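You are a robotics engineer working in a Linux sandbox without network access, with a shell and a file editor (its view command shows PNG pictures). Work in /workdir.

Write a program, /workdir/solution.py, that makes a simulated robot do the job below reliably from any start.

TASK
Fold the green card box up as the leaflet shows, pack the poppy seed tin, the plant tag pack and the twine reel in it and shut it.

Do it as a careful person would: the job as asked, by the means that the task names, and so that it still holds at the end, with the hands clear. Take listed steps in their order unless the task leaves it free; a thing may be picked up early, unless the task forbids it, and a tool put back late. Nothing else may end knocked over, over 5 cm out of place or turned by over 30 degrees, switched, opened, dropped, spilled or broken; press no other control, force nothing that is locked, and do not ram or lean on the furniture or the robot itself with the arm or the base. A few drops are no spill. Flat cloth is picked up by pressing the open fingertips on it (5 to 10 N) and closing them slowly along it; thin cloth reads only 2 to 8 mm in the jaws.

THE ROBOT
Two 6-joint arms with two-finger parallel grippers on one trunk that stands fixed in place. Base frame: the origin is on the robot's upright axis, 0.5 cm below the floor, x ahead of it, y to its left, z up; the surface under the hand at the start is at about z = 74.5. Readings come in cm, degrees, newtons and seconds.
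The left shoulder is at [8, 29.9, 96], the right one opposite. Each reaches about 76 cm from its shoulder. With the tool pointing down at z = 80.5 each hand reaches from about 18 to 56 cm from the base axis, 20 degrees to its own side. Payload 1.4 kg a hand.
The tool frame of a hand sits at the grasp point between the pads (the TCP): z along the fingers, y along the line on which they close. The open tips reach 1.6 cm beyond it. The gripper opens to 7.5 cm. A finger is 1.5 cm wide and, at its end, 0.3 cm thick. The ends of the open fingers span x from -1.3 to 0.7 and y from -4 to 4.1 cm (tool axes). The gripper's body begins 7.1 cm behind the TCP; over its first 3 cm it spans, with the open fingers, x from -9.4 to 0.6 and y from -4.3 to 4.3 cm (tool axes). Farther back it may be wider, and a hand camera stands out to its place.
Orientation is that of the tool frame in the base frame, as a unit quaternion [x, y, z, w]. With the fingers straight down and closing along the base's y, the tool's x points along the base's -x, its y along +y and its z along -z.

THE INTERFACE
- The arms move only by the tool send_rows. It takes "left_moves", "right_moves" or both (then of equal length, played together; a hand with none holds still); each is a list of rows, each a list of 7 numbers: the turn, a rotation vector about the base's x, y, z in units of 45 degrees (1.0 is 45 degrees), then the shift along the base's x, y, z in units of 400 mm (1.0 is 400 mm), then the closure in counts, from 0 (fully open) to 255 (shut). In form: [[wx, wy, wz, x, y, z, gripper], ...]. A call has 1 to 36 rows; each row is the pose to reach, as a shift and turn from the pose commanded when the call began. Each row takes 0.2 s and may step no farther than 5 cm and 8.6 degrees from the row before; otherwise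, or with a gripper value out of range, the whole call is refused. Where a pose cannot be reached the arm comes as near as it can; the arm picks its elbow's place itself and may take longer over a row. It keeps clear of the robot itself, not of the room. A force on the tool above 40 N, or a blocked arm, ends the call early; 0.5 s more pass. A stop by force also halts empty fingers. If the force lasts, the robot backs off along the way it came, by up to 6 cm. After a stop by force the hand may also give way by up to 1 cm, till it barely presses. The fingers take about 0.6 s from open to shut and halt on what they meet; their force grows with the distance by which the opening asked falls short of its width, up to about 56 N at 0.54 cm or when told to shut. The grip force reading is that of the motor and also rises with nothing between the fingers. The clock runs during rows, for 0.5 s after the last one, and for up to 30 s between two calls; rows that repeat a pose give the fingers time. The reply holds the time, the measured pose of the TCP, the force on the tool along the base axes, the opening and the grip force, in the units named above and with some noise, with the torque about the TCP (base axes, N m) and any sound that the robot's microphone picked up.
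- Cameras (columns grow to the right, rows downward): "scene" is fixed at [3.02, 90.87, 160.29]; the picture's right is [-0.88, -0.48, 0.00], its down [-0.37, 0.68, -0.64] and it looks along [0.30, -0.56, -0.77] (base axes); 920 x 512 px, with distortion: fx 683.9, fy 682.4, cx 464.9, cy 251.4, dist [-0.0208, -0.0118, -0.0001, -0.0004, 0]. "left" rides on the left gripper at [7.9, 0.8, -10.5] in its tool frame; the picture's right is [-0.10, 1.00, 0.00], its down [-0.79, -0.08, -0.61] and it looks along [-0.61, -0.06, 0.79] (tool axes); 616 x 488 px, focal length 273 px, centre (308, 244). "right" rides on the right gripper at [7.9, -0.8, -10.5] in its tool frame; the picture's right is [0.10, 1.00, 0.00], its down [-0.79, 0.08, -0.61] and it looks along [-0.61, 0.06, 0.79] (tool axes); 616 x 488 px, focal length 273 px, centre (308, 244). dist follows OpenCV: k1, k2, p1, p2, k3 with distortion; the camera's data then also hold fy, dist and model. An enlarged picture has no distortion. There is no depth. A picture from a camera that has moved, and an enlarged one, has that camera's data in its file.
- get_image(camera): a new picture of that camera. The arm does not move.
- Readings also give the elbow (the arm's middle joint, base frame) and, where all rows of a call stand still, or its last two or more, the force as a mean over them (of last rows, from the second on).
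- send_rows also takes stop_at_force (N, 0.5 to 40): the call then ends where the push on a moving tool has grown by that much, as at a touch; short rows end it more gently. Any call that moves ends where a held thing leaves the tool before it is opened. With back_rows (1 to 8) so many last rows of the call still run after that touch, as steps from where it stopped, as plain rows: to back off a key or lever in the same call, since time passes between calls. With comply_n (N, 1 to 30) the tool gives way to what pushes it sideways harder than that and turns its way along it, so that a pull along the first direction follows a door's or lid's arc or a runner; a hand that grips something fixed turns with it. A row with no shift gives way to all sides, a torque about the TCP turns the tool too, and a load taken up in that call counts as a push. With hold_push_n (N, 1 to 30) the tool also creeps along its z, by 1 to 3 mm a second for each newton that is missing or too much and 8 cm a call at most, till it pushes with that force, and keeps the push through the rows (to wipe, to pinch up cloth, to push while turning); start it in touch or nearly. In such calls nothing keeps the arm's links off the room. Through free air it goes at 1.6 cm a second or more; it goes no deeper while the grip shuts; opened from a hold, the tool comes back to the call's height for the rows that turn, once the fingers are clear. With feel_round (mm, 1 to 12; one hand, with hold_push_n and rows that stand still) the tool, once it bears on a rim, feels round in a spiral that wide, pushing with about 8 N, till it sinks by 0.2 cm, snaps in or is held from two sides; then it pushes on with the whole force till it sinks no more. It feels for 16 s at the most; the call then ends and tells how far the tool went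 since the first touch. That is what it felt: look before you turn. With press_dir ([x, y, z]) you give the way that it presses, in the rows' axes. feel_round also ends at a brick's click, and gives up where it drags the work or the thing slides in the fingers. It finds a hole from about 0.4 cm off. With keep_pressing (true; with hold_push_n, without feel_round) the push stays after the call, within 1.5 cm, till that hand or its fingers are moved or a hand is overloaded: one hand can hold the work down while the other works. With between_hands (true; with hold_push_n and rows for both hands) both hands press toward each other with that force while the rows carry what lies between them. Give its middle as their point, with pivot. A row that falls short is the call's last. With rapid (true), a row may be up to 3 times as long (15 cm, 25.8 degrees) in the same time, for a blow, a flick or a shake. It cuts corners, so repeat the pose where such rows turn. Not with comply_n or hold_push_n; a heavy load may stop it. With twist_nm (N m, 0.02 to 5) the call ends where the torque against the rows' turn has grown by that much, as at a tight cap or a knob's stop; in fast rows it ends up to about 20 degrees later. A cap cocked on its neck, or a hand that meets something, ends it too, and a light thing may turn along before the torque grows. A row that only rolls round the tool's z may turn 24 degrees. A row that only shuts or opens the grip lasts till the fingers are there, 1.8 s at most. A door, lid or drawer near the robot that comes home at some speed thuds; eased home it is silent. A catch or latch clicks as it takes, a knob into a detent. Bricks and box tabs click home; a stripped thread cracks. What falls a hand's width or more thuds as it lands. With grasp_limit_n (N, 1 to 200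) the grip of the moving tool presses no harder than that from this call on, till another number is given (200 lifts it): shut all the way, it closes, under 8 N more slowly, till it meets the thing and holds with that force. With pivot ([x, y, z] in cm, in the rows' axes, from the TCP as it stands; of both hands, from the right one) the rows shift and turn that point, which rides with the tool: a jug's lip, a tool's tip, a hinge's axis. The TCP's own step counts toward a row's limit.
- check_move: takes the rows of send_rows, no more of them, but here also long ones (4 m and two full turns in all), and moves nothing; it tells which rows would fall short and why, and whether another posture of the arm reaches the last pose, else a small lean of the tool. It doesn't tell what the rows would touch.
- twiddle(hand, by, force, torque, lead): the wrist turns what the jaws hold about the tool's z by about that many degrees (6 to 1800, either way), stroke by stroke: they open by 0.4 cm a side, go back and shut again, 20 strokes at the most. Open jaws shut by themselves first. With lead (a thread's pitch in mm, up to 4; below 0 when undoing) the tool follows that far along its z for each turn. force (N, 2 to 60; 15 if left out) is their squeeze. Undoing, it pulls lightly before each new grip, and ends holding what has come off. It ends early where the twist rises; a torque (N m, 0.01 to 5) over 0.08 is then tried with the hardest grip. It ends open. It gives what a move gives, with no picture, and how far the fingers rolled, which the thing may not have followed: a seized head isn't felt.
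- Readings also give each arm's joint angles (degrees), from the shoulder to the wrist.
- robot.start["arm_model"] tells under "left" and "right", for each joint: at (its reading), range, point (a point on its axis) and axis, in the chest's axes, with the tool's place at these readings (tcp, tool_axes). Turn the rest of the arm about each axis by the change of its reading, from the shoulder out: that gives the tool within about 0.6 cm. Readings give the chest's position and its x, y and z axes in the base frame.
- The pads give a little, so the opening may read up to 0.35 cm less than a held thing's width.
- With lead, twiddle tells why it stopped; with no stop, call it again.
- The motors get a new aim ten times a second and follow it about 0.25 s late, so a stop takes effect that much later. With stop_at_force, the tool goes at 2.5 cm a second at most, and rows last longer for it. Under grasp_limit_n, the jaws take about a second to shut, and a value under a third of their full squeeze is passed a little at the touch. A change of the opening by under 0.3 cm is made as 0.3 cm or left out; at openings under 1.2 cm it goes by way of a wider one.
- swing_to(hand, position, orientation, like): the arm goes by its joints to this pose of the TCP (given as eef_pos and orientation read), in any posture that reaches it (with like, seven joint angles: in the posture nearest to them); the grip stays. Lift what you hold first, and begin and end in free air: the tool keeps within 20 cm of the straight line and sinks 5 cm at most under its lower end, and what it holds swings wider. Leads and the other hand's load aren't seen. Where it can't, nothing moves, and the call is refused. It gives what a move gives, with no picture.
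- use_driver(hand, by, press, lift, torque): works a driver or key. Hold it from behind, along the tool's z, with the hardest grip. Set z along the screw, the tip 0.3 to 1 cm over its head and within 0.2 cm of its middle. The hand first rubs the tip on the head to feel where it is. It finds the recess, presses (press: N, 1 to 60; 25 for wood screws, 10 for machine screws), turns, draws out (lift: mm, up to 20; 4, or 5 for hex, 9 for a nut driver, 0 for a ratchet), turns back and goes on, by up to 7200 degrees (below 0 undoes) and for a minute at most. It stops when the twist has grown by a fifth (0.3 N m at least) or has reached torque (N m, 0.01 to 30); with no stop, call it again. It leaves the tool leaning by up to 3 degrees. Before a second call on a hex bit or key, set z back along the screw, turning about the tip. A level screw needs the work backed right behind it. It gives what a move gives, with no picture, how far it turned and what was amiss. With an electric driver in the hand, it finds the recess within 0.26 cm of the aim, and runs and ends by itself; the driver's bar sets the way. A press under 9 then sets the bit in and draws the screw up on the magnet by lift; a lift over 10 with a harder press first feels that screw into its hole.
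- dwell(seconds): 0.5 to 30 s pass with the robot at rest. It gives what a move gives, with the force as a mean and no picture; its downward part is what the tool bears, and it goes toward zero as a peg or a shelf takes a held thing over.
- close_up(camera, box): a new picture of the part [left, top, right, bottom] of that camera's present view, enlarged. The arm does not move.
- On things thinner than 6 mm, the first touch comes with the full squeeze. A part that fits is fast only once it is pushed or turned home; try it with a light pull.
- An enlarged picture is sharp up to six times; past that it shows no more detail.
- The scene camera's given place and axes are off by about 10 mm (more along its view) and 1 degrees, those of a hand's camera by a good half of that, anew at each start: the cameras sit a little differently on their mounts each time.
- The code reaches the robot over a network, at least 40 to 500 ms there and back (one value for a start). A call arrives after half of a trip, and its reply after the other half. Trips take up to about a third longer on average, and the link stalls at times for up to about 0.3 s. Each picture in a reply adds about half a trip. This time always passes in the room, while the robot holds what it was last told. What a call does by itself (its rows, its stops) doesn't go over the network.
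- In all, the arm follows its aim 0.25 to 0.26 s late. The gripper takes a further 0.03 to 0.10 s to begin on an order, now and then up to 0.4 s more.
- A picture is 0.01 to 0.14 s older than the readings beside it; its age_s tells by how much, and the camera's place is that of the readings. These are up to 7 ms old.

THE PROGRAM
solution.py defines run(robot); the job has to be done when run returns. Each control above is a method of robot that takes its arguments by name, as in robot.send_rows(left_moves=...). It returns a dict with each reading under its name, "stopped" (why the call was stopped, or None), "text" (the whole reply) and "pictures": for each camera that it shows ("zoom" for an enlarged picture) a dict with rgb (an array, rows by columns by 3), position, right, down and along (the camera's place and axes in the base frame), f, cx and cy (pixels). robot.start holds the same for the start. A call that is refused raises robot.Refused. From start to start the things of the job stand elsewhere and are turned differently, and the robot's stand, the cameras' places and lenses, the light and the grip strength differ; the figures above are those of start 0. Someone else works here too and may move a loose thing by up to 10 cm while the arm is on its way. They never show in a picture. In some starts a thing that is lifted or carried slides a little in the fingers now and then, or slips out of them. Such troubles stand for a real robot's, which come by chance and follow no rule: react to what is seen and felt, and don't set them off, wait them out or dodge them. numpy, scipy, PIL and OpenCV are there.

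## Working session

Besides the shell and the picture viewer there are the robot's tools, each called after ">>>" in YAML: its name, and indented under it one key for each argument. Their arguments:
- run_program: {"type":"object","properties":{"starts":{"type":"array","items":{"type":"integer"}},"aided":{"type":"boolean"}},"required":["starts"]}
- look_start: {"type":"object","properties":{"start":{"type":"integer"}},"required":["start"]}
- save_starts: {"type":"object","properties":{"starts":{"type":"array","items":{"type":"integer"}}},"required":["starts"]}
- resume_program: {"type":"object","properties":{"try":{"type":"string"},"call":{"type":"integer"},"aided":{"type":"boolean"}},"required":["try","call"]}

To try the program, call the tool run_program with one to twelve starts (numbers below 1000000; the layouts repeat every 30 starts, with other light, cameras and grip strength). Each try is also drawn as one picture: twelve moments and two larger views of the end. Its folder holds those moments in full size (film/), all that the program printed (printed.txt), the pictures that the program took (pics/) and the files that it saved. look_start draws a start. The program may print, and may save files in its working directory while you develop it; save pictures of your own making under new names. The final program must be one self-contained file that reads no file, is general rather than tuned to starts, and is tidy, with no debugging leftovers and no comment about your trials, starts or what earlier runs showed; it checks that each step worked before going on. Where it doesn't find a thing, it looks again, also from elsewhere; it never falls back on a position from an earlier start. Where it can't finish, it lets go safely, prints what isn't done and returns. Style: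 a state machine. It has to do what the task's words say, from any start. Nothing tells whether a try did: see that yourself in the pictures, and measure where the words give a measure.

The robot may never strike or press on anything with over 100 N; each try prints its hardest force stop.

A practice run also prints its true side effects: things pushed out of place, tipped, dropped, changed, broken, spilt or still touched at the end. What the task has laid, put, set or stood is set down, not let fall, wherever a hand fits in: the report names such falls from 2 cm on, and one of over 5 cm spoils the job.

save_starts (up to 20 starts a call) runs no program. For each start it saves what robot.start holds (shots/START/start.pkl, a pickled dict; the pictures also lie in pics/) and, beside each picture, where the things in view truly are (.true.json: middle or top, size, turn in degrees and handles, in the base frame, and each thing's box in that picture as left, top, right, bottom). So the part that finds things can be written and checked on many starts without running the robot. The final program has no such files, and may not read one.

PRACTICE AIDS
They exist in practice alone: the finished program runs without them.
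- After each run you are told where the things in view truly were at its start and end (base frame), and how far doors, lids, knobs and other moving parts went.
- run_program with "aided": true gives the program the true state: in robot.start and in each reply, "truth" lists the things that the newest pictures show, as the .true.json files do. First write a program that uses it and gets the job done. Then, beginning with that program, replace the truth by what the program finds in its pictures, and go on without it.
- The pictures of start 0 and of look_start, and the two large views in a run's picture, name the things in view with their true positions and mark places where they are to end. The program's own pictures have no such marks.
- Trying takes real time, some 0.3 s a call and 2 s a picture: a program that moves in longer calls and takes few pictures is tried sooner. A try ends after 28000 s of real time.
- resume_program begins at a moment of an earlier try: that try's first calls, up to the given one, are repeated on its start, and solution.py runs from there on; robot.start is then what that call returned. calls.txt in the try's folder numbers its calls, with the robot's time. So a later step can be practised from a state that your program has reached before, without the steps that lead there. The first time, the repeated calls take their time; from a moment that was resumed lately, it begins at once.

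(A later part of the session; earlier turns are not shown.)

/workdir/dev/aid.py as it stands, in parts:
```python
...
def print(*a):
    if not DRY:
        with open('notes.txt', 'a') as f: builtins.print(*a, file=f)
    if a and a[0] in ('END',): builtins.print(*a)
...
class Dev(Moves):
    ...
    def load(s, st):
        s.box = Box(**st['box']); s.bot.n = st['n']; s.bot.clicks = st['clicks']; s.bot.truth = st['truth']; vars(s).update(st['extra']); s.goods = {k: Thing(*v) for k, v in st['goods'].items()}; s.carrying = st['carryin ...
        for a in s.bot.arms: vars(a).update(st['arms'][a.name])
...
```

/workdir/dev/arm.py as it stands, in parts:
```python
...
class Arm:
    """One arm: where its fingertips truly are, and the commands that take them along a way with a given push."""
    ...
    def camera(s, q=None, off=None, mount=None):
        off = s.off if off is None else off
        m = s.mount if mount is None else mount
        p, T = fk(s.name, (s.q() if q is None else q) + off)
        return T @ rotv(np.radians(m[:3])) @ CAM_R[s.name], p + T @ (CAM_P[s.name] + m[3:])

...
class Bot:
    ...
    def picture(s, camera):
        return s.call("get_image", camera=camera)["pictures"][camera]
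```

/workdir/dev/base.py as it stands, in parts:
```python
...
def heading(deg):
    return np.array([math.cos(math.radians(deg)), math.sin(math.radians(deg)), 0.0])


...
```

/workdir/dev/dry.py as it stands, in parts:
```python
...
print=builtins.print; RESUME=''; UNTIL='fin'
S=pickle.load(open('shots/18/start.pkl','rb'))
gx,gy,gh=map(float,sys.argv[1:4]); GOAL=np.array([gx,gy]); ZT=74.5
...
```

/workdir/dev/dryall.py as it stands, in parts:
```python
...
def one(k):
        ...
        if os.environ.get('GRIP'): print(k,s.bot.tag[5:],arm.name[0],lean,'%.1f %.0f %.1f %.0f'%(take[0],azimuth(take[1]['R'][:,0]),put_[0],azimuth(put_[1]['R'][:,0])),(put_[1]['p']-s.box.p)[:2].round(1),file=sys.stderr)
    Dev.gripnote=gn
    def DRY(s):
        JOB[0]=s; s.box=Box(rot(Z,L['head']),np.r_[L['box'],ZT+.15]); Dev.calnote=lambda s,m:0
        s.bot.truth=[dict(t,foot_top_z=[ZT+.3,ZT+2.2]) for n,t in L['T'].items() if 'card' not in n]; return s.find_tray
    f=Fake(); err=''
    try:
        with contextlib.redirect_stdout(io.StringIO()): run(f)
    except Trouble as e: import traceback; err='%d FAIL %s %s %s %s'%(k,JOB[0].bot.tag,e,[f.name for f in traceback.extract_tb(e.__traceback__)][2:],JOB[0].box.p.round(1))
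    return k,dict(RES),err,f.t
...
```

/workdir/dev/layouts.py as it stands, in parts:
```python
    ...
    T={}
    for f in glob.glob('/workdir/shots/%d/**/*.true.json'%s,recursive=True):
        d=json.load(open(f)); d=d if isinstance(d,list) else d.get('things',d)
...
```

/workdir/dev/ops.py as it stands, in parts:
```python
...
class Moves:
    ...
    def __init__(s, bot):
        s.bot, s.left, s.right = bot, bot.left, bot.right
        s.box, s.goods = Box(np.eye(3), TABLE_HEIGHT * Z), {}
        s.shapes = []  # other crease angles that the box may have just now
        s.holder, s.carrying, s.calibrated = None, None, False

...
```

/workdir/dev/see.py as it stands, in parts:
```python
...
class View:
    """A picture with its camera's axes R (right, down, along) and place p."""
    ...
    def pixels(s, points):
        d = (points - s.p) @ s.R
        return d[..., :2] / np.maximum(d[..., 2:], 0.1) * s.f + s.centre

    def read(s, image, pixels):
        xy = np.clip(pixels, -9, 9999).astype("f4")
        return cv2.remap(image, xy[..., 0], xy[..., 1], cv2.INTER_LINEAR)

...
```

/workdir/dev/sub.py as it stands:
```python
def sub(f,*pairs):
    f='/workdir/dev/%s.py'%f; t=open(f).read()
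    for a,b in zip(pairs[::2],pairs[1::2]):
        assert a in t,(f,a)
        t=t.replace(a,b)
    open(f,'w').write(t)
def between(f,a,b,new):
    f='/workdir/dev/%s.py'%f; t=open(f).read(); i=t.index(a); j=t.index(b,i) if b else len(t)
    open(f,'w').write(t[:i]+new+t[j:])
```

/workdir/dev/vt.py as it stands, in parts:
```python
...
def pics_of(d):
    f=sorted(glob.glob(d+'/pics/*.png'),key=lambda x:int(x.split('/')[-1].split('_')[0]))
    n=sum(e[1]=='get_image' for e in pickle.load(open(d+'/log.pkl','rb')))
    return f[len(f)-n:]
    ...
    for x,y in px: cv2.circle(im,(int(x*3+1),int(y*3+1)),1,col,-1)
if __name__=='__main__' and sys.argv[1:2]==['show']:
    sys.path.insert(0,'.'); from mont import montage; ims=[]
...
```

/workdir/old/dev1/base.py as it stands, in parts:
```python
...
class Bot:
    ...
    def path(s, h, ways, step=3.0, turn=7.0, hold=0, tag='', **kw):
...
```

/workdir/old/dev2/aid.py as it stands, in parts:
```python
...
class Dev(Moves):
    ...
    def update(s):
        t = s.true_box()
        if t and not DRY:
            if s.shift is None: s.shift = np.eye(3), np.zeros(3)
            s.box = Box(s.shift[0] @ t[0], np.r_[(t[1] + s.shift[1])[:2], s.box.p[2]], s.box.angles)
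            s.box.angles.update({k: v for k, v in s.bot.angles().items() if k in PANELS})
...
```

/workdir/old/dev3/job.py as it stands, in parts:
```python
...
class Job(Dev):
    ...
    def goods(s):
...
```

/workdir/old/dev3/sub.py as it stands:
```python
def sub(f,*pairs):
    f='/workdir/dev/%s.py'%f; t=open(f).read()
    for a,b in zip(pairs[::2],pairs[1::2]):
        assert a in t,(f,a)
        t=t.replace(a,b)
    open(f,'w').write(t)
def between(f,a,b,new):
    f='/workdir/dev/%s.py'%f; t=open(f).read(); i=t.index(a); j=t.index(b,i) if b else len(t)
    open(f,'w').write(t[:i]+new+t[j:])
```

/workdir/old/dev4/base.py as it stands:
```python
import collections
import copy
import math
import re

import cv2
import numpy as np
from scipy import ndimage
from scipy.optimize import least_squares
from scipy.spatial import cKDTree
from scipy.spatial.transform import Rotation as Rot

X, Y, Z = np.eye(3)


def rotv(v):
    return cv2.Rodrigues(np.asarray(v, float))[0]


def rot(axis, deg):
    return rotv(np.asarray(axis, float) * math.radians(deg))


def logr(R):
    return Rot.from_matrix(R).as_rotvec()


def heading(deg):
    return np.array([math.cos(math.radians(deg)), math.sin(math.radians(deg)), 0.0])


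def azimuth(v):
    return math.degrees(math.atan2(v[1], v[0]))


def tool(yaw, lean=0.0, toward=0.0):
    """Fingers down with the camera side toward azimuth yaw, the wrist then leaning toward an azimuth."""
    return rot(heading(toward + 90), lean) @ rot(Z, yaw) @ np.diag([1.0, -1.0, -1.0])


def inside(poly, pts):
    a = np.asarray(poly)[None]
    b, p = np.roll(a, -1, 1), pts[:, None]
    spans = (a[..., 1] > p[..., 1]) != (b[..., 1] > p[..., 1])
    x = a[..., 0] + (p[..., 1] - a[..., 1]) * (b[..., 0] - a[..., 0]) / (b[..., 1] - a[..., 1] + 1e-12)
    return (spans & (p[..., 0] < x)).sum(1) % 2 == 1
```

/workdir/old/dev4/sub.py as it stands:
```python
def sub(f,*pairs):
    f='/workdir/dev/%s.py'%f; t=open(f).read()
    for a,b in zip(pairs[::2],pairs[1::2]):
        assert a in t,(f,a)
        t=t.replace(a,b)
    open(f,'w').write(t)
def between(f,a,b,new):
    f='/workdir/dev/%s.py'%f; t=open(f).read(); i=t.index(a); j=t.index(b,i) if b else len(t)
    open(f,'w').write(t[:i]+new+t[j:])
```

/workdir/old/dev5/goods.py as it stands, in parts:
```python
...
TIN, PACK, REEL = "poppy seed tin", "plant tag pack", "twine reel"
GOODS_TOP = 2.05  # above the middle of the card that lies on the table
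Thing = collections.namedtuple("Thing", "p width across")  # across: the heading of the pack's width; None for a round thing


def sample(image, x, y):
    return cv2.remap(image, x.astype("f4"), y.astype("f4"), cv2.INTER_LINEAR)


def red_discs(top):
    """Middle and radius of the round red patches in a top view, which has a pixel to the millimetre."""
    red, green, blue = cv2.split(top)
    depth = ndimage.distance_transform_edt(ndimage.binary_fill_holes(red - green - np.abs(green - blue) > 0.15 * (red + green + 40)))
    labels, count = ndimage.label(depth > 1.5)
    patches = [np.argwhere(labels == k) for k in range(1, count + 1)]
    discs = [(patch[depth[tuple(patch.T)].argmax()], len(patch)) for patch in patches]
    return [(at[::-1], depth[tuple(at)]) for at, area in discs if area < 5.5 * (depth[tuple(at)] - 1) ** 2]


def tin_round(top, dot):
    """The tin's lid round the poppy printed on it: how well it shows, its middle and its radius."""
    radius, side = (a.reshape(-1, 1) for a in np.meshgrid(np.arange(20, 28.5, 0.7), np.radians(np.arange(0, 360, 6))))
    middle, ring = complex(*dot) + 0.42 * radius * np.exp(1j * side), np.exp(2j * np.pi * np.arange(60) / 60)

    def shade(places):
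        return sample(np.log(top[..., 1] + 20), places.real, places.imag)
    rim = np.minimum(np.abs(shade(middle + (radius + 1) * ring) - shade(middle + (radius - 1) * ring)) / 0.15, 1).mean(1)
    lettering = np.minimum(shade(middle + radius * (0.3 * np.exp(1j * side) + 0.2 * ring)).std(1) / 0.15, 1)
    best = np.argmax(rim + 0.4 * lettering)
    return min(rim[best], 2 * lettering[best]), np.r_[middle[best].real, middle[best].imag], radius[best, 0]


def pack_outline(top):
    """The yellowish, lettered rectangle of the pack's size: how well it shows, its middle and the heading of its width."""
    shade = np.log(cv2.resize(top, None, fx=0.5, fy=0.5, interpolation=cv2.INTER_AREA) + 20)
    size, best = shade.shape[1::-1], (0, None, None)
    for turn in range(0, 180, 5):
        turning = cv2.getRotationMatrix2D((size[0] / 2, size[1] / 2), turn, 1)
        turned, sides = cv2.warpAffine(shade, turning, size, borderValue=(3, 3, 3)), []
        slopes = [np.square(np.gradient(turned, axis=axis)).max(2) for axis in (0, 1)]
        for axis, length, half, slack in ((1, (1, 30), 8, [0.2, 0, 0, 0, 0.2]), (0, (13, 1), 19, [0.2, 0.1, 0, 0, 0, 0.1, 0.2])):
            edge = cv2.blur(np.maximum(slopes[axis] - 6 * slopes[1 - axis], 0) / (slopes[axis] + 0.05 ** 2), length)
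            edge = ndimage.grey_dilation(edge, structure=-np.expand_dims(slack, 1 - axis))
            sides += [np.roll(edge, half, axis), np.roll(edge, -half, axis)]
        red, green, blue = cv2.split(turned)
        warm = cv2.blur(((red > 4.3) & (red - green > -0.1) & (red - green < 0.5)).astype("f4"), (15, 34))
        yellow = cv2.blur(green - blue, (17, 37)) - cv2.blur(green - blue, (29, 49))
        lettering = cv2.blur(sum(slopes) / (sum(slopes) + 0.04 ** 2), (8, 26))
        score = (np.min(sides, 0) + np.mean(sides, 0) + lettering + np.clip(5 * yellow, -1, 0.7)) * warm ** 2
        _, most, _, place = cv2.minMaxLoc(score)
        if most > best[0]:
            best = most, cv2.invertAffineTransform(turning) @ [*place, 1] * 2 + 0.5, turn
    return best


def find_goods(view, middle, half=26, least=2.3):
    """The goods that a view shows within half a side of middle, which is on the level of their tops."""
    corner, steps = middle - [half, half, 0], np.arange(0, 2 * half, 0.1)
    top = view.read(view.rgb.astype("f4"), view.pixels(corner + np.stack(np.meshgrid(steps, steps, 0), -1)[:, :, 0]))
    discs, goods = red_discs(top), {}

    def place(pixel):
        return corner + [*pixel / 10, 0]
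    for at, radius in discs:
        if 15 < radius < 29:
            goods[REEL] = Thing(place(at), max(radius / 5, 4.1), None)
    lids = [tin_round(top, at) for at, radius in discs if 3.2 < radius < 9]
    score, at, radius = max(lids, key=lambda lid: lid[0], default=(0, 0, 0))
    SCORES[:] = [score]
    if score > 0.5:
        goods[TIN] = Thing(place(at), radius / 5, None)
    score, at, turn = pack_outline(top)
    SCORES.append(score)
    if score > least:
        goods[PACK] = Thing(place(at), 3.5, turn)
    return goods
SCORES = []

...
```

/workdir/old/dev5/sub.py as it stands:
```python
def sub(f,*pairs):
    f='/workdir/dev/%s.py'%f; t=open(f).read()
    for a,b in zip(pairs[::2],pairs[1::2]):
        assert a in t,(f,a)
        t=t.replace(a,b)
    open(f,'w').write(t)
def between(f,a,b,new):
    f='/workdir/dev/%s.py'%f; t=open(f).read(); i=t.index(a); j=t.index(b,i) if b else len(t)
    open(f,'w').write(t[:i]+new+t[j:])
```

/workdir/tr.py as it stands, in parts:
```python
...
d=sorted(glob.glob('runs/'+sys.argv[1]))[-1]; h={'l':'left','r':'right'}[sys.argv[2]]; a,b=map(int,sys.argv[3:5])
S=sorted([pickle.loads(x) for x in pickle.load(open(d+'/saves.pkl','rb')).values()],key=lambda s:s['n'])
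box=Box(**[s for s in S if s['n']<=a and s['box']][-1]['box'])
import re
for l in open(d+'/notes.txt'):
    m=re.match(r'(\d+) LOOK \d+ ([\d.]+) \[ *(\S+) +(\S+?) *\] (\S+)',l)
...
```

View /workdir/m.png

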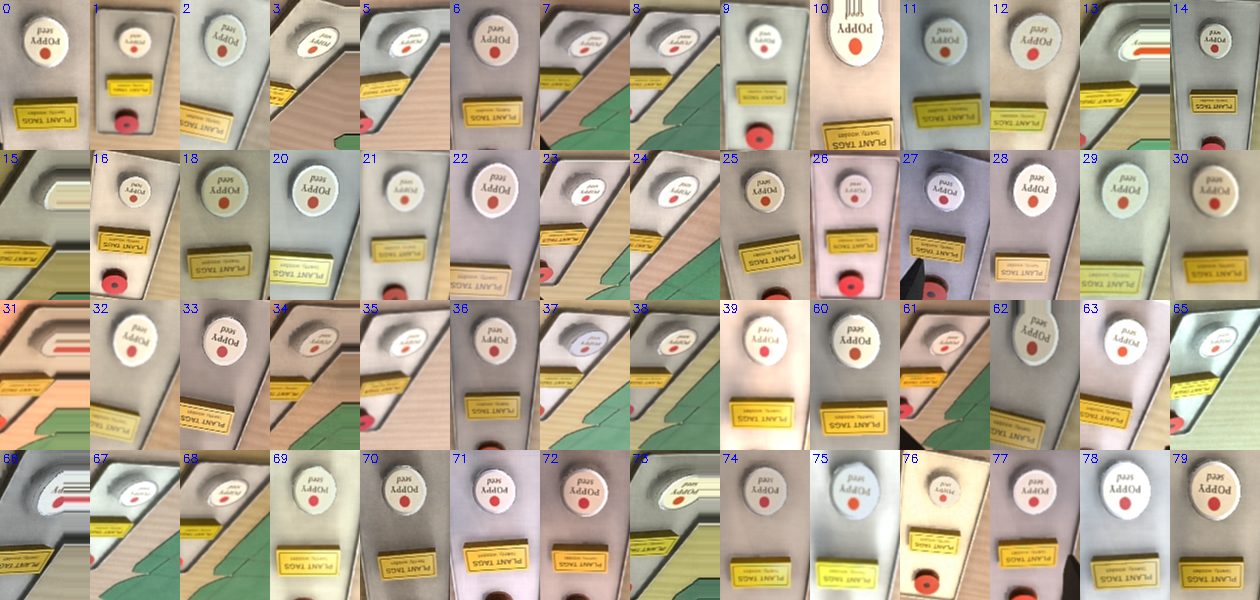

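```bash
cd /workdir; cp dev/goods.py /tmp/goods_old.py; cat > /tmp/e.py <<'E'
from sub import *
between('goods','def red_discs(top):','def tin_round','''def red_discs(top):
    """Middle and radius of the round reddish patches in a top view, which has a pixel to the millimetre; the purest reds first."""
    red, green, blue = cv2.split(top)
    discs = []
    for purity, least in ((1, 0.15), (0.3, 0.15), (0.6, 0.08), (0, 0.25)):
        patches = ndimage.binary_fill_holes(red - green - purity * np.abs(green - blue) > least * (red + green + 40))
        depth = cv2.distanceTransform(patches.astype("u1"), cv2.DIST_L2, cv2.DIST_MASK_PRECISE)
        labels, _ = ndimage.label(depth > 1.5)
        for k, (rows, columns) in enumerate(ndimage.find_objects(labels), 1):
            patch = depth[rows, columns] * (labels[rows, columns] == k)
            _, radius, _, at = cv2.minMaxLoc(patch)
            at = np.add(at, (columns.start, rows.start))
            if radius > 3.2 and (patch > 0).sum() < 5.5 * (radius - 1) ** 2 and all(math.dist(at, other) > r or r < radius / 2 for other, r in discs):
                discs.append((at, radius))
    return discs


''')
sub('goods','''    for at, radius in discs:
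        if 15''','''    for at, radius in discs[::-1]:
        if 15''','if 3.2 < radius < 9]','if radius < 9]')
E
cd dev; PYTHONPATH=. python3 /tmp/e.py; cd ..; cat > dev/gt.py <<'E'
"""gt.py [globs]: offline test of find_goods"""
import sys; G=sys.argv[1:]; __name__='x'
exec(open('dev/vt.py').read()); exec(open(os.environ.get('GOODS','dev/goods.py')).read()); exec(open('dev/arm.py').read()); __name__='__main__'
import json
C=[]
for d in sorted(sum([glob.glob('runs/'+g+'*') for g in G],[])):
    if not os.path.exists(d+'/log.pkl'): continue
    P=pics_of(d); T={}; k=-1; sv=sorted([pickle.loads(v) for v in pickle.load(open(d+'/saves.pkl','rb')).values()],key=lambda s:s['n'])
    used={int(l.split()[0]) for l in open(d+'/notes.txt') if ' GOODS ' in l}
    for n,name,tag,r,pics,A in pickle.load(open(d+'/log.pkl','rb')):
        if name!='get_image': continue
        k+=1; h=list(pics)[0]; st=[s for s in sv if s['n']<n][-1]
        T.update({t['name']:t for t in r.get('truth') or [] if t['name'] in(TIN,PACK,REEL)})
        if n not in used or not T: continue
        a=Arm.__new__(Arm); a.name=h; R,p=a.camera(A[h]['q'],A[h]['off'],A[h]['mount']); sh=st['extra'].get('shift',(0,np.zeros(3)))[1]
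        C.append((P[k],pics[h]['f'],R,p,{n:(np.array(t['centre'])+sh,t['yaw'],min(t['size'][:2])) for n,t in T.items()},st['box']['p'][2],st['extra']['calibrated']))
if 'shots' in G:
    for f in glob.glob('shots/*/pics/000_right.png'):
        T={t['name']:(np.array(t['centre']),t['yaw'],min(t['size'][:2])) for t in json.load(open(f[:-3]+'true.json'))['things'] if t['name'] in(TIN,PACK,REEL)}
        v=View(pickle.load(open(f.split('pics')[0]+'start.pkl','rb'))['pictures']['right'])
        if T: C.append((f,v.f,v.R,v.p,T,np.mean([t[0][2] for t in T.values()])-1.2,False))
def go(c):
    f,foc,R,p,T,z,cal=c; v=View(dict(rgb=cv2.imread(f)[...,::-1],f=foc,cx=308,cy=244),R,p); t0=time.process_time()
    d=R@[0,-.4,1]; g=find_goods(v,p+d*(z+GOODS_TOP-p[2])/d[2],22); s=''; bad=set()
    for n in (TIN,PACK,REEL):
        px=v.pixels(T[n][0]+Z) if n in T else None; free=n in T and 30<px[1]<185 and 100<px[0]<516
        if n in g and n in T:
            e=(g[n].p-T[n][0])[:2]
            if np.linalg.norm(e)>(.8 if cal else 4.5): bad.add('off '+n[-4:]); s+=' %s %s'%(n[-4:],e.round(1))
            elif n!=PACK and abs(g[n].width-T[n][2])>.6: bad.add('size '+n[-4:]); s+=' %s w %.1f'%(n[-4:],g[n].width-T[n][2])
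        elif n in g: s+=' FALSE '+n; bad.add('false '+n[-4:])
        elif free: s+=' MISS '+n[-4:]; bad.add('miss '+n[-4:])
    return bad,'%s %s %s %s'%(f[5:-4].replace('start','').replace('/pics',''),'cal'*int(cal),np.round(SCORES,2),s),time.process_time()-t0
with mp.Pool(2) as p: R=p.map(go,C)
for b,s,t in R:
    if b and not os.environ.get('Q') or os.environ.get('ALL'): print(s)
print(len(R),dict(collections.Counter(k for r in R for k in r[0])),np.mean([r[2] for r in R]),max(r[2] for r in R))
E
export OMP_NUM_THREADS=1; Q=1 GOODS=/tmp/goods_old.py python3 dev/gt.py '09[5-7]' shots; python3 dev/gt.py '09[5-7]' shots
```

```text
436 {'miss pack': 69, 'miss  tin': 61, 'off reel': 50, 'size  tin': 29, 'off pack': 27, 'miss reel': 2, 'off  tin': 14, 'size reel': 1} 0.19951441388073402 0.22797597499999966
095_18/016_right  [0.96 2.08]  MISS pack
095_18/017_right  [0.91 2.16]  MISS pack
095_18/024_right  [0.9  1.82]  MISS pack
095_18/088_right cal [0.99 1.93]  MISS pack
095_18/655_right cal [0.96 2.18]  reel [-0.8 -0.2]
095_18/680_left cal [0.97 1.37]  reel [-29.6  11. ]
095_18/686_right cal [0.  2.1]  MISS pack
095_18/687_right cal [0.   2.06]  MISS pack
095_18/692_left cal [1.   1.56]   tin w -0.7
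095_18/702_left cal [1.   1.31]   tin w -0.7
095_18/707_right cal [0.   1.97]  MISS pack
095_18/708_right cal [0. 2.]  MISS pack
095_18/749_left cal [0.94 3.29]   tin w -0.7
095_35/138_right cal [0.6  1.83]  MISS pack
095_35/724_right cal [0.61 2.95]  reel [-0.8 -0.1]
095_35/729_left cal [1.  2.9]   tin w -0.7 reel [ 1.2 -0.3]
095_35/755_left cal [0.96 1.56]   tin w -0.7
095_35/760_right cal [0.  2.3]  pack [-1.  0.]
095_35/801_left cal [0.97 3.38]  reel [-35.5   1.5]
095_35/839_left cal [0.   1.11]  reel [ 0.8 -0.4]
095_37/017_right  [0.8  1.59]  MISS pack
095_37/086_right cal [0.75 1.51]  MISS pack
095_37/624_right cal [0.6  2.91]  pack [-1.  -0.7] reel [-0.6 -0.6]
095_37/629_left cal [1.   3.04]   tin w -0.6
095_37/660_right cal [0.16 1.7 ]  MISS pack
095_37/661_right cal [0.   1.68]  MISS pack
095_37/698_left cal [0.87 3.31]  reel [-31.9  -4.6]
095_37/703_right cal [0.   2.68]  MISS reel
096_30/693_left cal [0.93 2.86]   tin [ 0.2 -0.8]
096_30/755_left cal [0.93 3.42]   tin w -0.9 reel [ 0.6 -0.8]
096_31/015_right  [0.64 2.02]  MISS pack
096_31/081_right cal [0.65 1.96]   tin [ 0.8 -0.4] MISS pack
096_31/642_right cal [0.61 3.04]   tin [ 0.8 -0.4]
096_31/647_right cal [0.92 2.48]  pack [-0.9 -0.3] reel [0.4 0.8]
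096_31/673_left cal [0.99 1.25]   tin w -0.8
096_31/678_right cal [0.35 1.54]  MISS pack reel [0.8 0.8]
096_31/679_right cal [0.33 1.53]  MISS pack reel [0.8 0.8]
096_31/690_right cal [0.24 2.52]  pack [0.7 0.5] reel [0.8 0.7]
096_31/715_left cal [0.94 3.16]  reel [-29.1   1.2]
096_31/720_right cal [0.56 2.88]   tin [-0.6 -0.8] MISS reel
096_31/723_right cal [0.35 2.07]  reel [0.7 0.6]
096_31/728_right cal [0.36 1.25]  reel [0.9 1.1]
096_33/740_right cal [0.96 2.2 ]  reel [-0.9  0.1]
096_33/801_left cal [0.99 3.41]  reel [ 0.7 -0.8]
096_36/017_right  [0.95 2.21]  MISS pack
096_36/086_right cal [0.97 2.22]  MISS pack
096_36/630_right cal [0.98 3.17]   tin [-0.8  0.4] pack [-1.   0.2] reel [-0.9  0.2]
096_36/636_right cal [0.99 2.73]   tin [-1.1  0. ] pack [-1.2 -0.3] reel [-1.4 -0.3]
096_36/661_left cal [1.   1.99]   tin w -0.7
096_36/666_right cal [0.   2.46]  pack [-1.  -0.3]
096_36/672_right cal [0.   2.92]  pack [-0.9 -0.4] reel [-0.9 -0.3]
096_36/697_left cal [0.87 3.34]   tin w -0.7 reel [-0.5 -1.3]
096_36/702_right cal [0.   2.85]  pack [-0.1 -1.2]
096_36/707_right cal [0.   1.15]  reel [-1.  -0.1]
096_36/733_left cal [0.91 3.35]  reel [-0.5 -0.7]
096_38/098_right cal [0.99 2.49]  pack [-0.8 -0.3]
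096_38/620_right cal [0.98 3.12]  reel [-0.7 -0.6]
096_38/625_left cal [1.   3.06]  reel [ 0.8 -0.6]
096_38/651_left cal [0.98 1.67]   tin w -0.8
096_38/656_right cal [0.   2.56]  pack [-0.8 -0.3]
096_38/690_left cal [0.9  3.37]  reel [-32.5  -4.6]
096_39/016_right  [0.29 2.31]  MISS  tin
096_39/017_right  [0.27 2.15]  MISS  tin MISS pack
096_39/020_right  [0.44 3.  ]  MISS  tin
096_39/024_right  [0.57 2.25]  MISS pack
096_39/088_right cal [0.25 1.84]  MISS  tin MISS pack
096_39/089_right cal [0.29 1.98]  MISS  tin MISS pack reel [-0.6 -0.8]
096_39/093_right cal [0.56 3.16]   tin [-0.5 -0.8] pack [-0.7 -1. ] reel [-0.9 -0.9]
096_39/671_right cal [0.15 3.07]  MISS  tin
096_39/674_right cal [0.52 2.89]  reel [-0.6 -0.6]
096_39/679_right cal [0.78 2.9 ]   tin [-0.9 -0.2] pack [-1.3 -0.4] reel [-1.5 -0.6]
096_39/705_left cal [1.   2.16]  reel [-0.8  1.2]
096_39/710_right cal [0.   2.72]  reel [-0.6 -0.7]
096_39/715_right cal [0.   2.78]  pack [-0.5 -0.8] reel [-0.9 -0.5]
096_39/741_left cal [0.99 3.28]  reel [-0.1 -1.1]
096_39/746_right cal [0.   2.53]  pack [ 0.  -2.9] reel [-0.6 -0.8]
096_40/668_left cal [0.95 1.23]   tin w -0.6
096_40/674_right cal [0.   2.24]  MISS pack
096_40/675_right cal [0.   2.21]  MISS pack
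096_40/680_left cal [1.   1.54]   tin w -0.6
096_40/690_left cal [0.99 1.19]   tin w -0.6
096_40/726_left cal [0.99 3.41]   tin w -0.6
096_41/635_right cal [0.99 3.22]  pack [-1.  -0.2]
096_41/661_left cal [0.97 1.35]   tin w -0.7
096_41/697_left cal [1.   3.38]   tin w -0.7
096_42/082_right cal [0.92 2.77]   tin [ 0.8 -0.1] reel [0.7 0.6]
096_42/638_left cal [1.   1.41]   tin w -0.6
096_42/644_right cal [0.   2.69]  reel [0.7 0.4]
096_42/674_left cal [0.99 3.39]   tin w -0.6 reel [ 1.3 -1.4]
096_42/680_right cal [0.   2.17]  reel [0.7 0.4]
096_42/710_left cal [0.85 3.39]  reel [ 0.6 -0.6]
096_43/017_right  [0.68 1.69]  MISS pack
096_43/102_right cal [0.53 2.13]  MISS pack
096_43/657_left cal [0.96 2.46]  reel [ 0.9 -0.1]
096_43/688_right cal [0.   2.09]  MISS pack
096_43/689_right cal [0.   2.09]  MISS pack
096_43/694_left cal [0.92 2.24]  reel [-0.  -1.1]
096_43/730_left cal [0.85 3.36]   tin w -0.9
097_34/016_right  [0.91 2.04]  MISS pack
097_34/082_right cal [0.83 2.26]  MISS pack
097_34/645_right cal [0.   2.06]  MISS pack
097_34/646_right cal [0.   2.06]  MISS pack
097_34/651_left cal [0.91 2.31]  pack [-2.4  1.7]
097_34/656_right cal [0.81 3.05]  pack [-0.8 -0. ]
097_34/688_right cal [0.   1.84]  MISS pack reel [-0.6 -0.6]
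097_34/689_right cal [0.   1.77]  MISS pack reel [-0.6 -0.6]
097_34/699_right cal [0.9  2.82]  reel [-0.8 -0.2]
097_44/017_right  [0.63 2.08]  MISS pack
097_44/083_right cal [0.65 1.66]  MISS pack
097_44/611_right cal [0.59 3.09]  pack [-0.7  0.3]
097_44/616_right cal [0.9  2.43]   tin [-1.   0.1] pack [-2.9 -0.6]
097_45/639_left cal [0.99 2.17]   tin w -0.8 reel [-0.2  1.7]
097_45/645_right cal [0.56 2.51]   tin [-0.6 -0.9]
097_45/675_left cal [0.99 3.43]   tin w -0.8 reel [ 0.6 -0.5]
097_45/681_right cal [0.   2.53]  pack [-0.1 -1.1]
097_46/707_left cal [0.95 3.41]  reel [-30.6  -2.4]
097_47/634_left cal [1.   2.54]   tin [ 0.4 -0.8] reel [ 1.2 -0.4]
097_47/659_left cal [0.99 1.78]   tin w -0.8
097_47/670_left cal [0.   3.15]  reel [ 0.7 -0.5]
097_47/693_left cal [0.97 3.43]   tin w -0.8 reel [ 1.1 -0.7]
097_47/698_right cal [0.07 2.63]  pack [ 0.4 -1.3]
097_49/710_left cal [0.93 1.92]   tin w -0.7
097_49/744_left cal [0.91 3.28]   tin w -0.8
097_50/633_left cal [1.   1.99]   tin w -0.7
097_50/670_left cal [1.   3.23]  reel [ 0.5 -1.3]
097_51/017_right  [0.8  2.26]  MISS pack
097_51/018_right  [0.9  2.21]  MISS pack
097_51/025_right  [0.78 1.17]  MISS pack
097_51/028_right  [0.76 1.24]  MISS pack
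097_51/032_right  [0.79 3.3 ]   tin w -0.9
097_51/035_right  [0.84 3.26]   tin w -0.9
097_51/059_right  [0.87 2.26]  MISS pack
097_51/060_right  [0.89 2.26]  MISS pack
097_51/067_right  [0.64 1.22]  MISS pack
097_51/070_right  [0.78 1.27]  MISS pack
097_51/074_right  [0.86 3.25]   tin w -0.9
097_51/077_right  [0.87 3.27]   tin w -0.7
097_51/101_right  [0.86 2.22]  MISS pack
097_51/102_right  [0.86 2.26]  MISS pack
097_51/109_right  [0.87 1.23]  MISS pack
097_51/112_right  [0.72 1.2 ]  MISS pack
097_51/116_right  [0.86 3.24]   tin w -0.9
097_51/119_right  [0.85 3.25]   tin w -0.9
097_51/142_right  [0.83 2.22]  MISS pack
097_51/143_right  [0.83 2.22]  MISS pack
097_51/149_right  [0.87 1.28]  MISS pack
097_51/153_right  [0.76 1.24]  MISS pack
097_51/160_right  [0.84 3.21]   tin w -0.9
097_51/182_right  [0.85 2.22]  MISS pack
097_51/183_right  [0.78 2.29]  MISS pack
097_51/190_right  [0.85 1.24]  MISS pack
097_51/193_right  [0.78 1.27]  MISS pack
097_51/197_right  [0.84 3.24]   tin w -0.9
097_51/200_right  [0.76 3.27]   tin w -0.7
097_51/222_right  [0.89 2.3 ]  MISS pack
097_51/223_right  [0.88 2.26]  MISS pack
097_51/229_right  [0.72 1.26]  MISS pack
097_51/233_right  [0.81 1.23]  MISS pack
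097_51/236_right  [0.86 3.28]   tin w -0.7
097_51/239_right  [0.84 3.16]   tin w -0.7
097_51/261_right  [0.83 2.29]  MISS pack
097_51/262_right  [0.78 2.26]  MISS pack
097_51/268_right  [0.77 1.21]  MISS pack
097_51/272_right  [0.82 1.29]  MISS pack
097_51/275_right  [0.9  3.28]   tin w -0.7
097_51/278_right  [0.82 3.26]   tin w -0.9
097_52/625_right cal [0.99 3.43]   tin [-0.8  0.4] pack [-0.9  0.4]
097_52/661_right cal [0.   3.01]  pack [-0.9  0. ]
097_53/081_right cal [0.58 1.9 ]  MISS pack
097_53/082_right cal [0.78 2.27]  MISS pack
097_53/737_right cal [0.   2.22]  MISS pack
097_53/774_right cal [0.   2.74]  pack [ 0.3 -1.6]
097_53/779_right cal [0.   2.65]  pack [-0.3 -3.1]
097_54/667_left cal [0.98 1.81]   tin w -0.7
097_54/703_left cal [0.91 3.4 ]   tin w -0.7 reel [ 0.9 -0.7]
097_54/708_right cal [0.25 2.35]  pack [-1.4 -1.7]
097_54/741_right cal [0.56 2.18]   tin [ -3.3 -17.3]
/64/000_right  [0.58 1.31]   tin [ 11.1 -37.4]
/23/000_right  [0.58 1.2 ]   tin [  1.  -46.1] reel [-32.3 -47.3]
/5/000_right  [0.29 1.23]  reel [-32.7 -48.1]
/17/000_right  [0.58 1.81]   tin [  8.4 -36.8]
/27/000_right  [0.97 3.15]  reel w -0.7
/13/000_right  [0.47 1.33]  reel [-30.4 -46.7]
/7/000_right  [0.41 1.21]  reel [-34.1 -47.6]
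/22/000_right  [0.99 2.21]  MISS pack
/38/000_right  [0.6  0.97]   tin [  2.8 -35.5]
/73/000_right  [0.47 1.29]  reel [-30.4 -46.9]
/61/000_right  [0.25 1.26]  reel [-35.8 -46.9]
436 {'miss pack': 69, 'off reel': 60, 'size  tin': 42, 'off pack': 27, 'miss reel': 2, 'off  tin': 18, 'miss  tin': 6, 'size reel': 1} 0.22560481991972475 0.2547109670000012
```

```bash
cd /workdir; cat > /tmp/tins.py <<'E'
import sys; sys.argv=['','09[5-7]','shots']
src=open('dev/gt.py').read(); exec(src[:src.index('def go(c)')])
def go(c):
    f,foc,R,p,T,z,cal=c; v=View(dict(rgb=cv2.imread(f)[...,::-1],f=foc,cx=308,cy=244),R,p)
    d=R@[0,-.4,1]; middle=p+d*(z+GOODS_TOP-p[2])/d[2]; half=22
    corner, steps = middle - [half, half, 0], np.arange(0, 2 * half, 0.1)
    top = v.read(v.rgb.astype("f4"), v.pixels(corner + np.stack(np.meshgrid(steps, steps, 0), -1)[:, :, 0])); out=[]
    for at,r in red_discs(top):
        w=corner+[*at/10,0]; near=lambda n:n in T and np.linalg.norm((w-T[n][0])[:2])<(2.5 if cal else 5)
        out.append(dict(f=f,r=r,tin=near(TIN),reel=near(REEL),cal=cal,size=T[TIN][2] if TIN in T else 0,true=(T[TIN][0]-w)[:2]*10 if TIN in T else 0,crop=np.pad(top,((50,50),(50,50),(0,0)))[at[1]:at[1]+101,at[0]:at[0]+101].astype('u1')))
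    return out
with mp.Pool(2) as p: D=sum(p.map(go,C),[])
pickle.dump(D,open('/tmp/discs.pkl','wb'))
E
OMP_NUM_THREADS=1 python3 /tmp/tins.py; cat > /tmp/t2.py <<'E'
exec(open('dev/base.py').read());exec(open('dev/goods.py').read()); import pickle
D=pickle.load(open('/tmp/discs.pkl','rb')); al=[];rows=[[],[],[],[]]
for d in D:
    top=d['crop'].astype('f4')
    if d['r']<9:
        sc,at,r=tin_round(top,(50,50)); d['sc']=sc
        if d['tin'] and sc>.9 and abs(r/5-d['size'])<.3:
            a=math.atan2(at[1]-50,at[0]-50); g=(np.mgrid[-50:51,-50:51][1]+1j*np.mgrid[-50:51,-50:51][0])/40*r*np.exp(1j*a)+complex(*at); al.append(sample(top,g.real,g.imag))
T=sorted([d for d in D if d['r']<9 and d['tin']],key=lambda d:d['sc']); F=sorted([d for d in D if d['r']<9 and not d['tin']],key=lambda d:-d['sc']); Rf=[d for d in D if 15<d['r']<29 and not d['reel']]
print(len(T),len(F),len(Rf),len(al))
def row(L): L=(L+[np.zeros((101,101,3),'u1')]*12)[:12]; return np.hstack(L)
cv2.imwrite('m.png',np.vstack([row([np.mean(al,0).astype('u1')]+[d['crop'] for d in T]),row([d['crop'] for d in T[11:]]),row([d['crop'] for d in F]),row([d['crop'] for d in Rf])])[...,::-1])
print(np.round([d['sc'] for d in T[:23]],2),np.round([d['sc'] for d in F[:12]],2))
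m=np.mean(al,0)[...,1]; print(m[50-6:50+7].mean(0)[::2].round().astype(int)); print(m[:,52:60].mean(1)[::2].round().astype(int));print(m[:,68:74].mean(1)[::2].round().astype(int))
E
python3 /tmp/t2.py
```

```text
296 175 19 68
[0.15 0.25 0.27 0.29 0.29 0.43 0.44 0.53 0.53 0.54 0.55 0.56 0.56 0.56
 0.57 0.58 0.59 0.59 0.6  0.61 0.62 0.62 0.63] [0.63 0.62 0.6  0.58 0.58 0.58 0.58 0.58 0.58 0.57 0.55 0.52]
[146 146 147 147 152 178 195 204 213 217 217 205 157 107  87  82  80  80
  81  84 102 149 201 216 198 166 159 160 173 184 205 216 215 196 165 162
 170 192 212 216 216 214 209 203 191 151 124 121 123 125 127]
[143 143 143 141 143 161 188 199 207 215 216 210 199 185 175 183 181 177
 176 181 186 181 173 166 165 170 178 178 170 171 176 188 196 188 176 177
 191 206 213 214 215 215 210 198 167 128 111 108 106 105 104]
[144 144 145 145 144 143 141 149 172 192 202 208 213 216 216 214 209 202
 194 185 176 171 170 165 166 169 167 165 169 169 180 192 200 208 212 213
 214 214 213 208 197 174 140 113 103  97  94  92  92  94  97]
```

View /workdir/m.png

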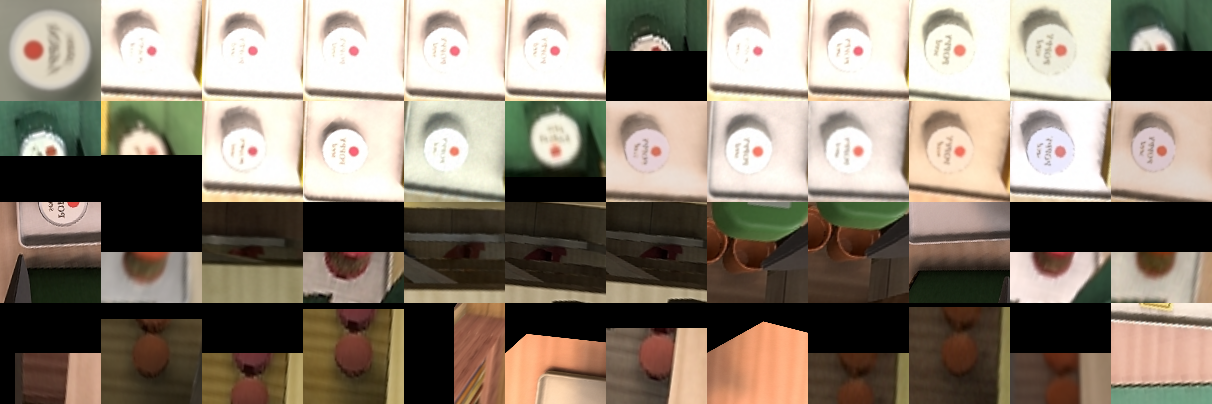

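```bash
cd /workdir; cat > /tmp/e.py <<'E'
from sub import *
between('goods','def tin_round','def pack_outline','''def reel_round(top, at, radius):
    """The grey hub of a red disc: how well it shows, and its place."""
    red, green, _ = cv2.split(cv2.GaussianBlur(top, (0, 0), 2))
    redness, spots = (red - green) / (red + green + 40), complex(*at) + 0.6 * radius * DISC[:, None]
    contrast = np.percentile(sample(redness, spots + 12 * RING), 15, axis=1) - sample(redness, spots + 4 * DISC).mean(1)
    return contrast.max(), spots[contrast.argmax(), 0], radius


def tin_round(top, at):
    """The tin's lid round the poppy printed on it: how well it shows, its middle and its radius."""
    radius, side = (a.reshape(-1, 1) for a in np.meshgrid(np.arange(21, 28, 0.6), RING))
    middle, shade = complex(*at) + 0.42 * radius * side, np.log(top[..., 1] + 20)
    rim = np.minimum(np.abs(sample(shade, middle + (radius + 1) * RING) - sample(shade, middle + (radius - 1) * RING)) / 0.15, 1).mean(1)
    face = 0.8 * DISC[np.abs(0.8 * DISC + 0.42) > 0.4]
    words = (np.abs(face.real - 0.13) < 0.14) & (np.abs(face.imag) < 0.62) | (np.abs(face.real - 0.5) < 0.11) & (np.abs(face.imag) < 0.33)
    seen = sample(cv2.GaussianBlur(shade, (0, 0), 1.2), middle + radius * side * face)
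    score = 0.5 * rim - seen @ (words - words.mean()) / (len(face) * words.std() * (seen.std(1) + 0.005))
    return score.max(), middle[score.argmax(), 0], radius[score.argmax(), 0]


''')
sub('goods','''def sample(image, x, y):
    return cv2.remap(image, x.astype("f4"), y.astype("f4"), cv2.INTER_LINEAR)
''','''def sample(image, places):
    return cv2.remap(image, places.real.astype("f4"), places.imag.astype("f4"), cv2.INTER_LINEAR)
''','''for a round thing
''','''for a round thing
RING = np.exp(2j * np.pi * np.arange(60) / 60)  # places in a top view are complex numbers
DISC = np.array([complex(x, y) / 12 for x in range(-12, 13) for y in range(-12, 13) if math.hypot(x, y) <= 12])
''','complex(*at) + 0.6','at + 0.6','complex(*at) + 0.42','at + 0.42','at = np.add(at, (columns.start, rows.start))','at = complex(*at) + complex(columns.start, rows.start)','math.dist(at, other)','abs(at - other)',
'cv2.invertAffineTransform(turning) @ [*place, 1] * 2 + 0.5','complex(*cv2.invertAffineTransform(turning) @ [*place, 1] * 2 + 0.5)')
between('goods','    def place(pixel):','SCORES = []','''    def place(at):
        return corner + [at.real / 10, at.imag / 10, 0]

    def best(candidates):
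        return max(candidates, key=lambda candidate: candidate[0], default=(0, 0, 0))
    score, at, radius = best([reel_round(top, at, radius) for at, radius in discs if 15 < radius < 29])
    SCORES[:] = [score]
    if score > 0.07:
        goods[REEL] = Thing(place(at), np.clip(radius / 5, 4.1, 4.8), None)
    score, at, radius = best([tin_round(top, at) for at, radius in discs if radius < 9])
    SCORES.append(score)
    if score > 0.85:
        goods[TIN] = Thing(place(at), radius / 5, None)
    score, at, turn = pack_outline(top)
    SCORES.append(score)
    if score > least:
        goods[PACK] = Thing(place(at), 3.5, turn)
    return goods
''')
E
cd dev; PYTHONPATH=. python3 /tmp/e.py; cd ..; cat > /tmp/t2.py <<'E'
exec(open('dev/base.py').read());exec(open('dev/goods.py').read()); import pickle
np.set_printoptions(linewidth=200,suppress=True)
D=pickle.load(open('/tmp/discs.pkl','rb'))
for d in D:
    top=d['crop'].astype('f4')
    if d['r']<9: d['sc'],d['at'],d['rr']=tin_round(top,50+50j)
    if 15<d['r']<29: d['sc'],d['at'],d['rr']=reel_round(top,50+50j,d['r'])
S=lambda L,s=1:sorted(L,key=lambda d:s*d['sc'])
T=S([d for d in D if d['r']<9 and d['tin']]); F=S([d for d in D if d['r']<9 and not d['tin']],-1); Rf=S([d for d in D if 15<d['r']<29 and not d['reel']],-1); Rt=S([d for d in D if 15<d['r']<29 and d['reel']])
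def row(L): L=([cv2.circle(d['crop'].copy(),(round(d['at'].real),round(d['at'].imag)),round(d['rr']),(0,0,255)) for d in L[:12]]+[np.zeros((101,101,3),'u1')]*12)[:12]; return np.hstack(L)
cv2.imwrite('m.png',np.vstack([row(L) for L in (T,F,Rt,Rf)])[...,::-1])
for L in (T,F,Rt,Rf): print(np.round([float(d['sc']) for d in L[:16]],2))
print(np.percentile([d['rr']/5-d['size'] for d in T if d['cal']],[0,10,50,90,100]),np.percentile([d['size'] for d in T],[0,50,100]))
E
python3 /tmp/t2.py
```

```text
[0.46 0.47 0.47 0.52 0.53 0.54 0.55 0.64 0.65 0.67 0.78 0.8  0.85 0.86 0.86 0.87]
[0.74 0.73 0.71 0.67 0.67 0.65 0.65 0.64 0.64 0.64 0.63 0.63 0.63 0.62 0.62 0.62]
[-0.01 -0.   -0.   -0.   -0.    0.    0.    0.01  0.01  0.01  0.02  0.03  0.03  0.04  0.04  0.04]
[ 0.    0.    0.    0.   -0.   -0.   -0.   -0.   -0.   -0.   -0.   -0.   -0.01 -0.01 -0.01 -0.01]
[-0.76 -0.46 -0.3  -0.1   0.82] [4.4 4.9 5.2]
```

View /workdir/m.png

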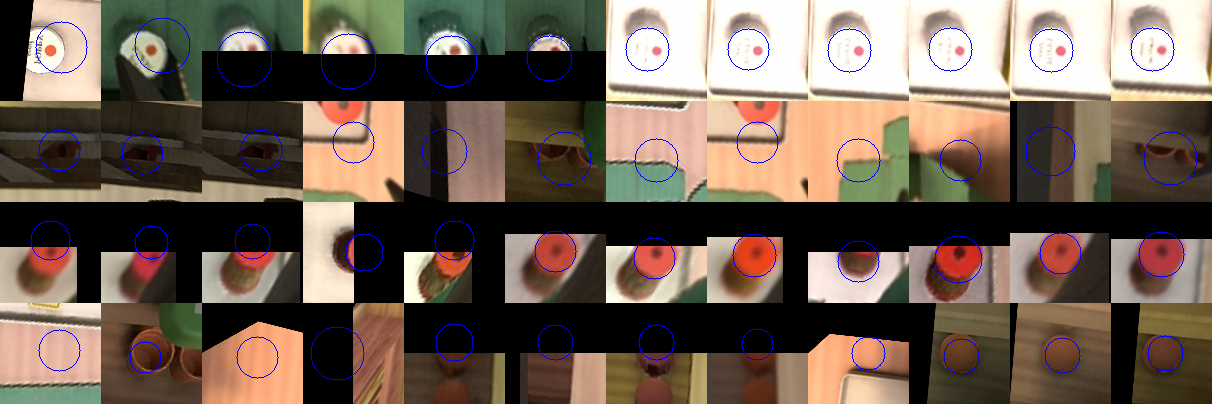

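```bash
cd /workdir; cat > /tmp/e.py <<'E'
from sub import *
sub('goods','''    return score.max(), middle[score.argmax(), 0], radius[score.argmax(), 0]''','''    on_white = np.percentile(sample(shade, at + 8.5 * RING[None]), 15) > max(4.5, sample(shade, at + 3 * DISC[None]).mean() + 0.3)
    return score.max() * on_white, middle[score.argmax(), 0], radius[score.argmax(), 0] + 1''','score > 0.85','score > 0.6','score > 0.07','score > 0.05')
E
cd dev; PYTHONPATH=. python3 /tmp/e.py; cd ..; python3 /tmp/t2.py;  export OMP_NUM_THREADS=1; python3 dev/gt.py '09[5-7]' shots | grep -v "MISS pack$" | grep -E "MISS (reel| tin)|FALSE|[0-9][0-9]\.[0-9 ]*[] ]|(reel| tin) \[[^]]*[1-9]\.|^436" | cut -c1-130 | head -40
```

```text
[0.   0.   0.   0.   0.46 0.47 0.55 0.64 0.65 0.67 0.78 0.8  0.85 0.86 0.86 0.87]
[0. 0. 0. 0. 0. 0. 0. 0. 0. 0. 0. 0. 0. 0. 0. 0.]
[-0.01 -0.   -0.   -0.   -0.    0.    0.    0.01  0.01  0.01  0.02  0.03  0.03  0.04  0.04  0.04]
[ 0.    0.    0.    0.   -0.   -0.   -0.   -0.   -0.   -0.   -0.   -0.   -0.01 -0.01 -0.01 -0.01]
[-0.56 -0.26 -0.1   0.1   1.02] [4.4 4.9 5.2]
095_35/729_left cal [0.32 1.17 2.9 ]  reel [ 1.3 -0.3]
095_37/703_right cal [0.   0.   2.68]  MISS reel
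096_31/647_right cal [0.15 1.21 2.48]  pack [-0.9 -0.3] reel [0.7 1.1]
096_31/720_right cal [0.   0.   2.88]  MISS reel
096_31/728_right cal [0.2  0.   1.25]  reel [0.9 1.2]
096_36/636_right cal [0.19 1.12 2.73]   tin [-1.1  0.1] pack [-1.2 -0.3] reel [-1.3 -0.2]
096_36/697_left cal [0.05 1.14 3.34]  reel [-0.5 -1.4]
096_36/707_right cal [0.19 0.   1.15]  reel [-1. -0.]
096_39/020_right  [0.12 0.55 3.  ]  MISS  tin
096_39/679_right cal [0.13 1.   2.9 ]   tin [-0.9 -0.1] pack [-1.3 -0.4] reel [-1.  -0.3]
096_39/741_left cal [0.11 1.15 3.28]  reel [ 0.  -1.3]
096_43/657_left cal [0.29 1.19 2.46]  reel [ 1.1 -0.2]
097_44/616_right cal [0.   1.15 2.43]   tin [-1.   0.1] pack [-2.9 -0.6]
097_47/634_left cal [0.25 1.2  2.54]   tin [ 0.3 -0.8] reel [ 1.3 -0.4]
436 {'miss pack': 69, 'off reel': 38, 'off pack': 27, 'miss reel': 2, 'off  tin': 10, 'miss  tin': 1, 'size reel': 1} 0.2341191594
```

```bash
cd /workdir; sed -i 's/score > 0.05:/score > 0.035:/' dev/goods.py; cat > /tmp/packs.py <<'E'
import sys; sys.argv=['','09[5-7]','shots']
src=open('dev/gt.py').read(); exec(src[:src.index('def go(c)')])
C=[c for c in C if '097_start51' not in c[0] or int(c[0][-13:-10])<40]
def go(c):
    f,foc,R,p,T,z,cal=c; v=View(dict(rgb=cv2.imread(f)[...,::-1],f=foc,cx=308,cy=244),R,p)
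    d=R@[0,-.4,1]; middle=p+d*(z+GOODS_TOP-p[2])/d[2]; half=22
    corner, steps = middle - [half, half, 0], np.arange(0, 2 * half, 0.1)
    top = v.read(v.rgb.astype("f4"), v.pixels(corner + np.stack(np.meshgrid(steps, steps, 0), -1)[:, :, 0])); free=False; at=None
    if PACK in T:
        at=(T[PACK][0]-corner)[:2]*10; px=v.pixels(T[PACK][0]+Z+np.outer([-4,4],heading(T[PACK][1]))); free=((10<px[:,1])&(px[:,1]<205)&(60<px[:,0])&(px[:,0]<556)).all()
    return dict(f=f,top=top.astype('u1'),at=at,free=free,cal=cal,eye=(p-corner)*10,yaw=T[PACK][1] if PACK in T else 0)
with mp.Pool(2) as p: D=p.map(go,C)
pickle.dump(D,open('/tmp/packs.pkl','wb'))
E
OMP_NUM_THREADS=1 python3 /tmp/packs.py; cat > /tmp/t3.py <<'E'
exec(open('dev/base.py').read());exec(open('dev/goods.py').read()); import pickle,multiprocessing as mp
np.set_printoptions(linewidth=200,suppress=True); cv2.setNumThreads(0)
D=pickle.load(open('/tmp/packs.pkl','rb'))
def go(i): return pack_outline(D[i]['top'].astype('f4'))
with mp.Pool(2) as p: R=p.map(go,range(len(D)))
for d,(sc,at,turn) in zip(D,R):
    d.update(sc=sc,got=at or 0j,turn=turn or 0); d['ok']=d['at'] is not None and abs(d['got']-complex(*d['at']))<(16 if d['cal'] else 45) and abs((d['turn']-d['yaw'])%180-90)<15
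T=sorted([d for d in D if d['free']],key=lambda d:d['sc']*d['ok']); F=sorted([d for d in D if not d['ok']],key=lambda d:-d['sc'])
def tile(d):
    im=d['top'].copy(); a=d['got']; q=[a+complex(x,y)*np.exp(1j*np.radians(d['turn'])) for x,y in((-17,-38),(17,-38),(17,38),(-17,38))]
    for z in q: cv2.circle(im,(round(z.real),round(z.imag)),1,(0,0,255),-1)
    return cv2.getRectSubPix(im,(110,125),(a.real,a.imag))
row=lambda L:np.hstack([tile(d) for d in L[:11]])
cv2.imwrite('m.png',np.vstack([row(T),row(T[11::3]),row(F)])[...,::-1])
print(len(T),np.round([d['sc']*d['ok'] for d in T[:11]],2),np.percentile([d['sc']*d['ok'] for d in T],[10,25,50]).round(2)); print(np.round([d['sc'] for d in F[:22]],2))
E
OMP_NUM_THREADS=1 python3 /tmp/t3.py
```

```text
213 [1.17 1.24 1.51 1.54 1.55 1.6  1.67 1.68 1.69 1.7  1.77] [2.03 2.4  2.91]
[2.75 2.64 2.51 2.41 2.35 2.3  2.3  2.3  2.28 2.28 2.26 2.24 2.23 2.22 2.21 2.2  2.16 2.16 2.03 1.99 1.99 1.97]
```

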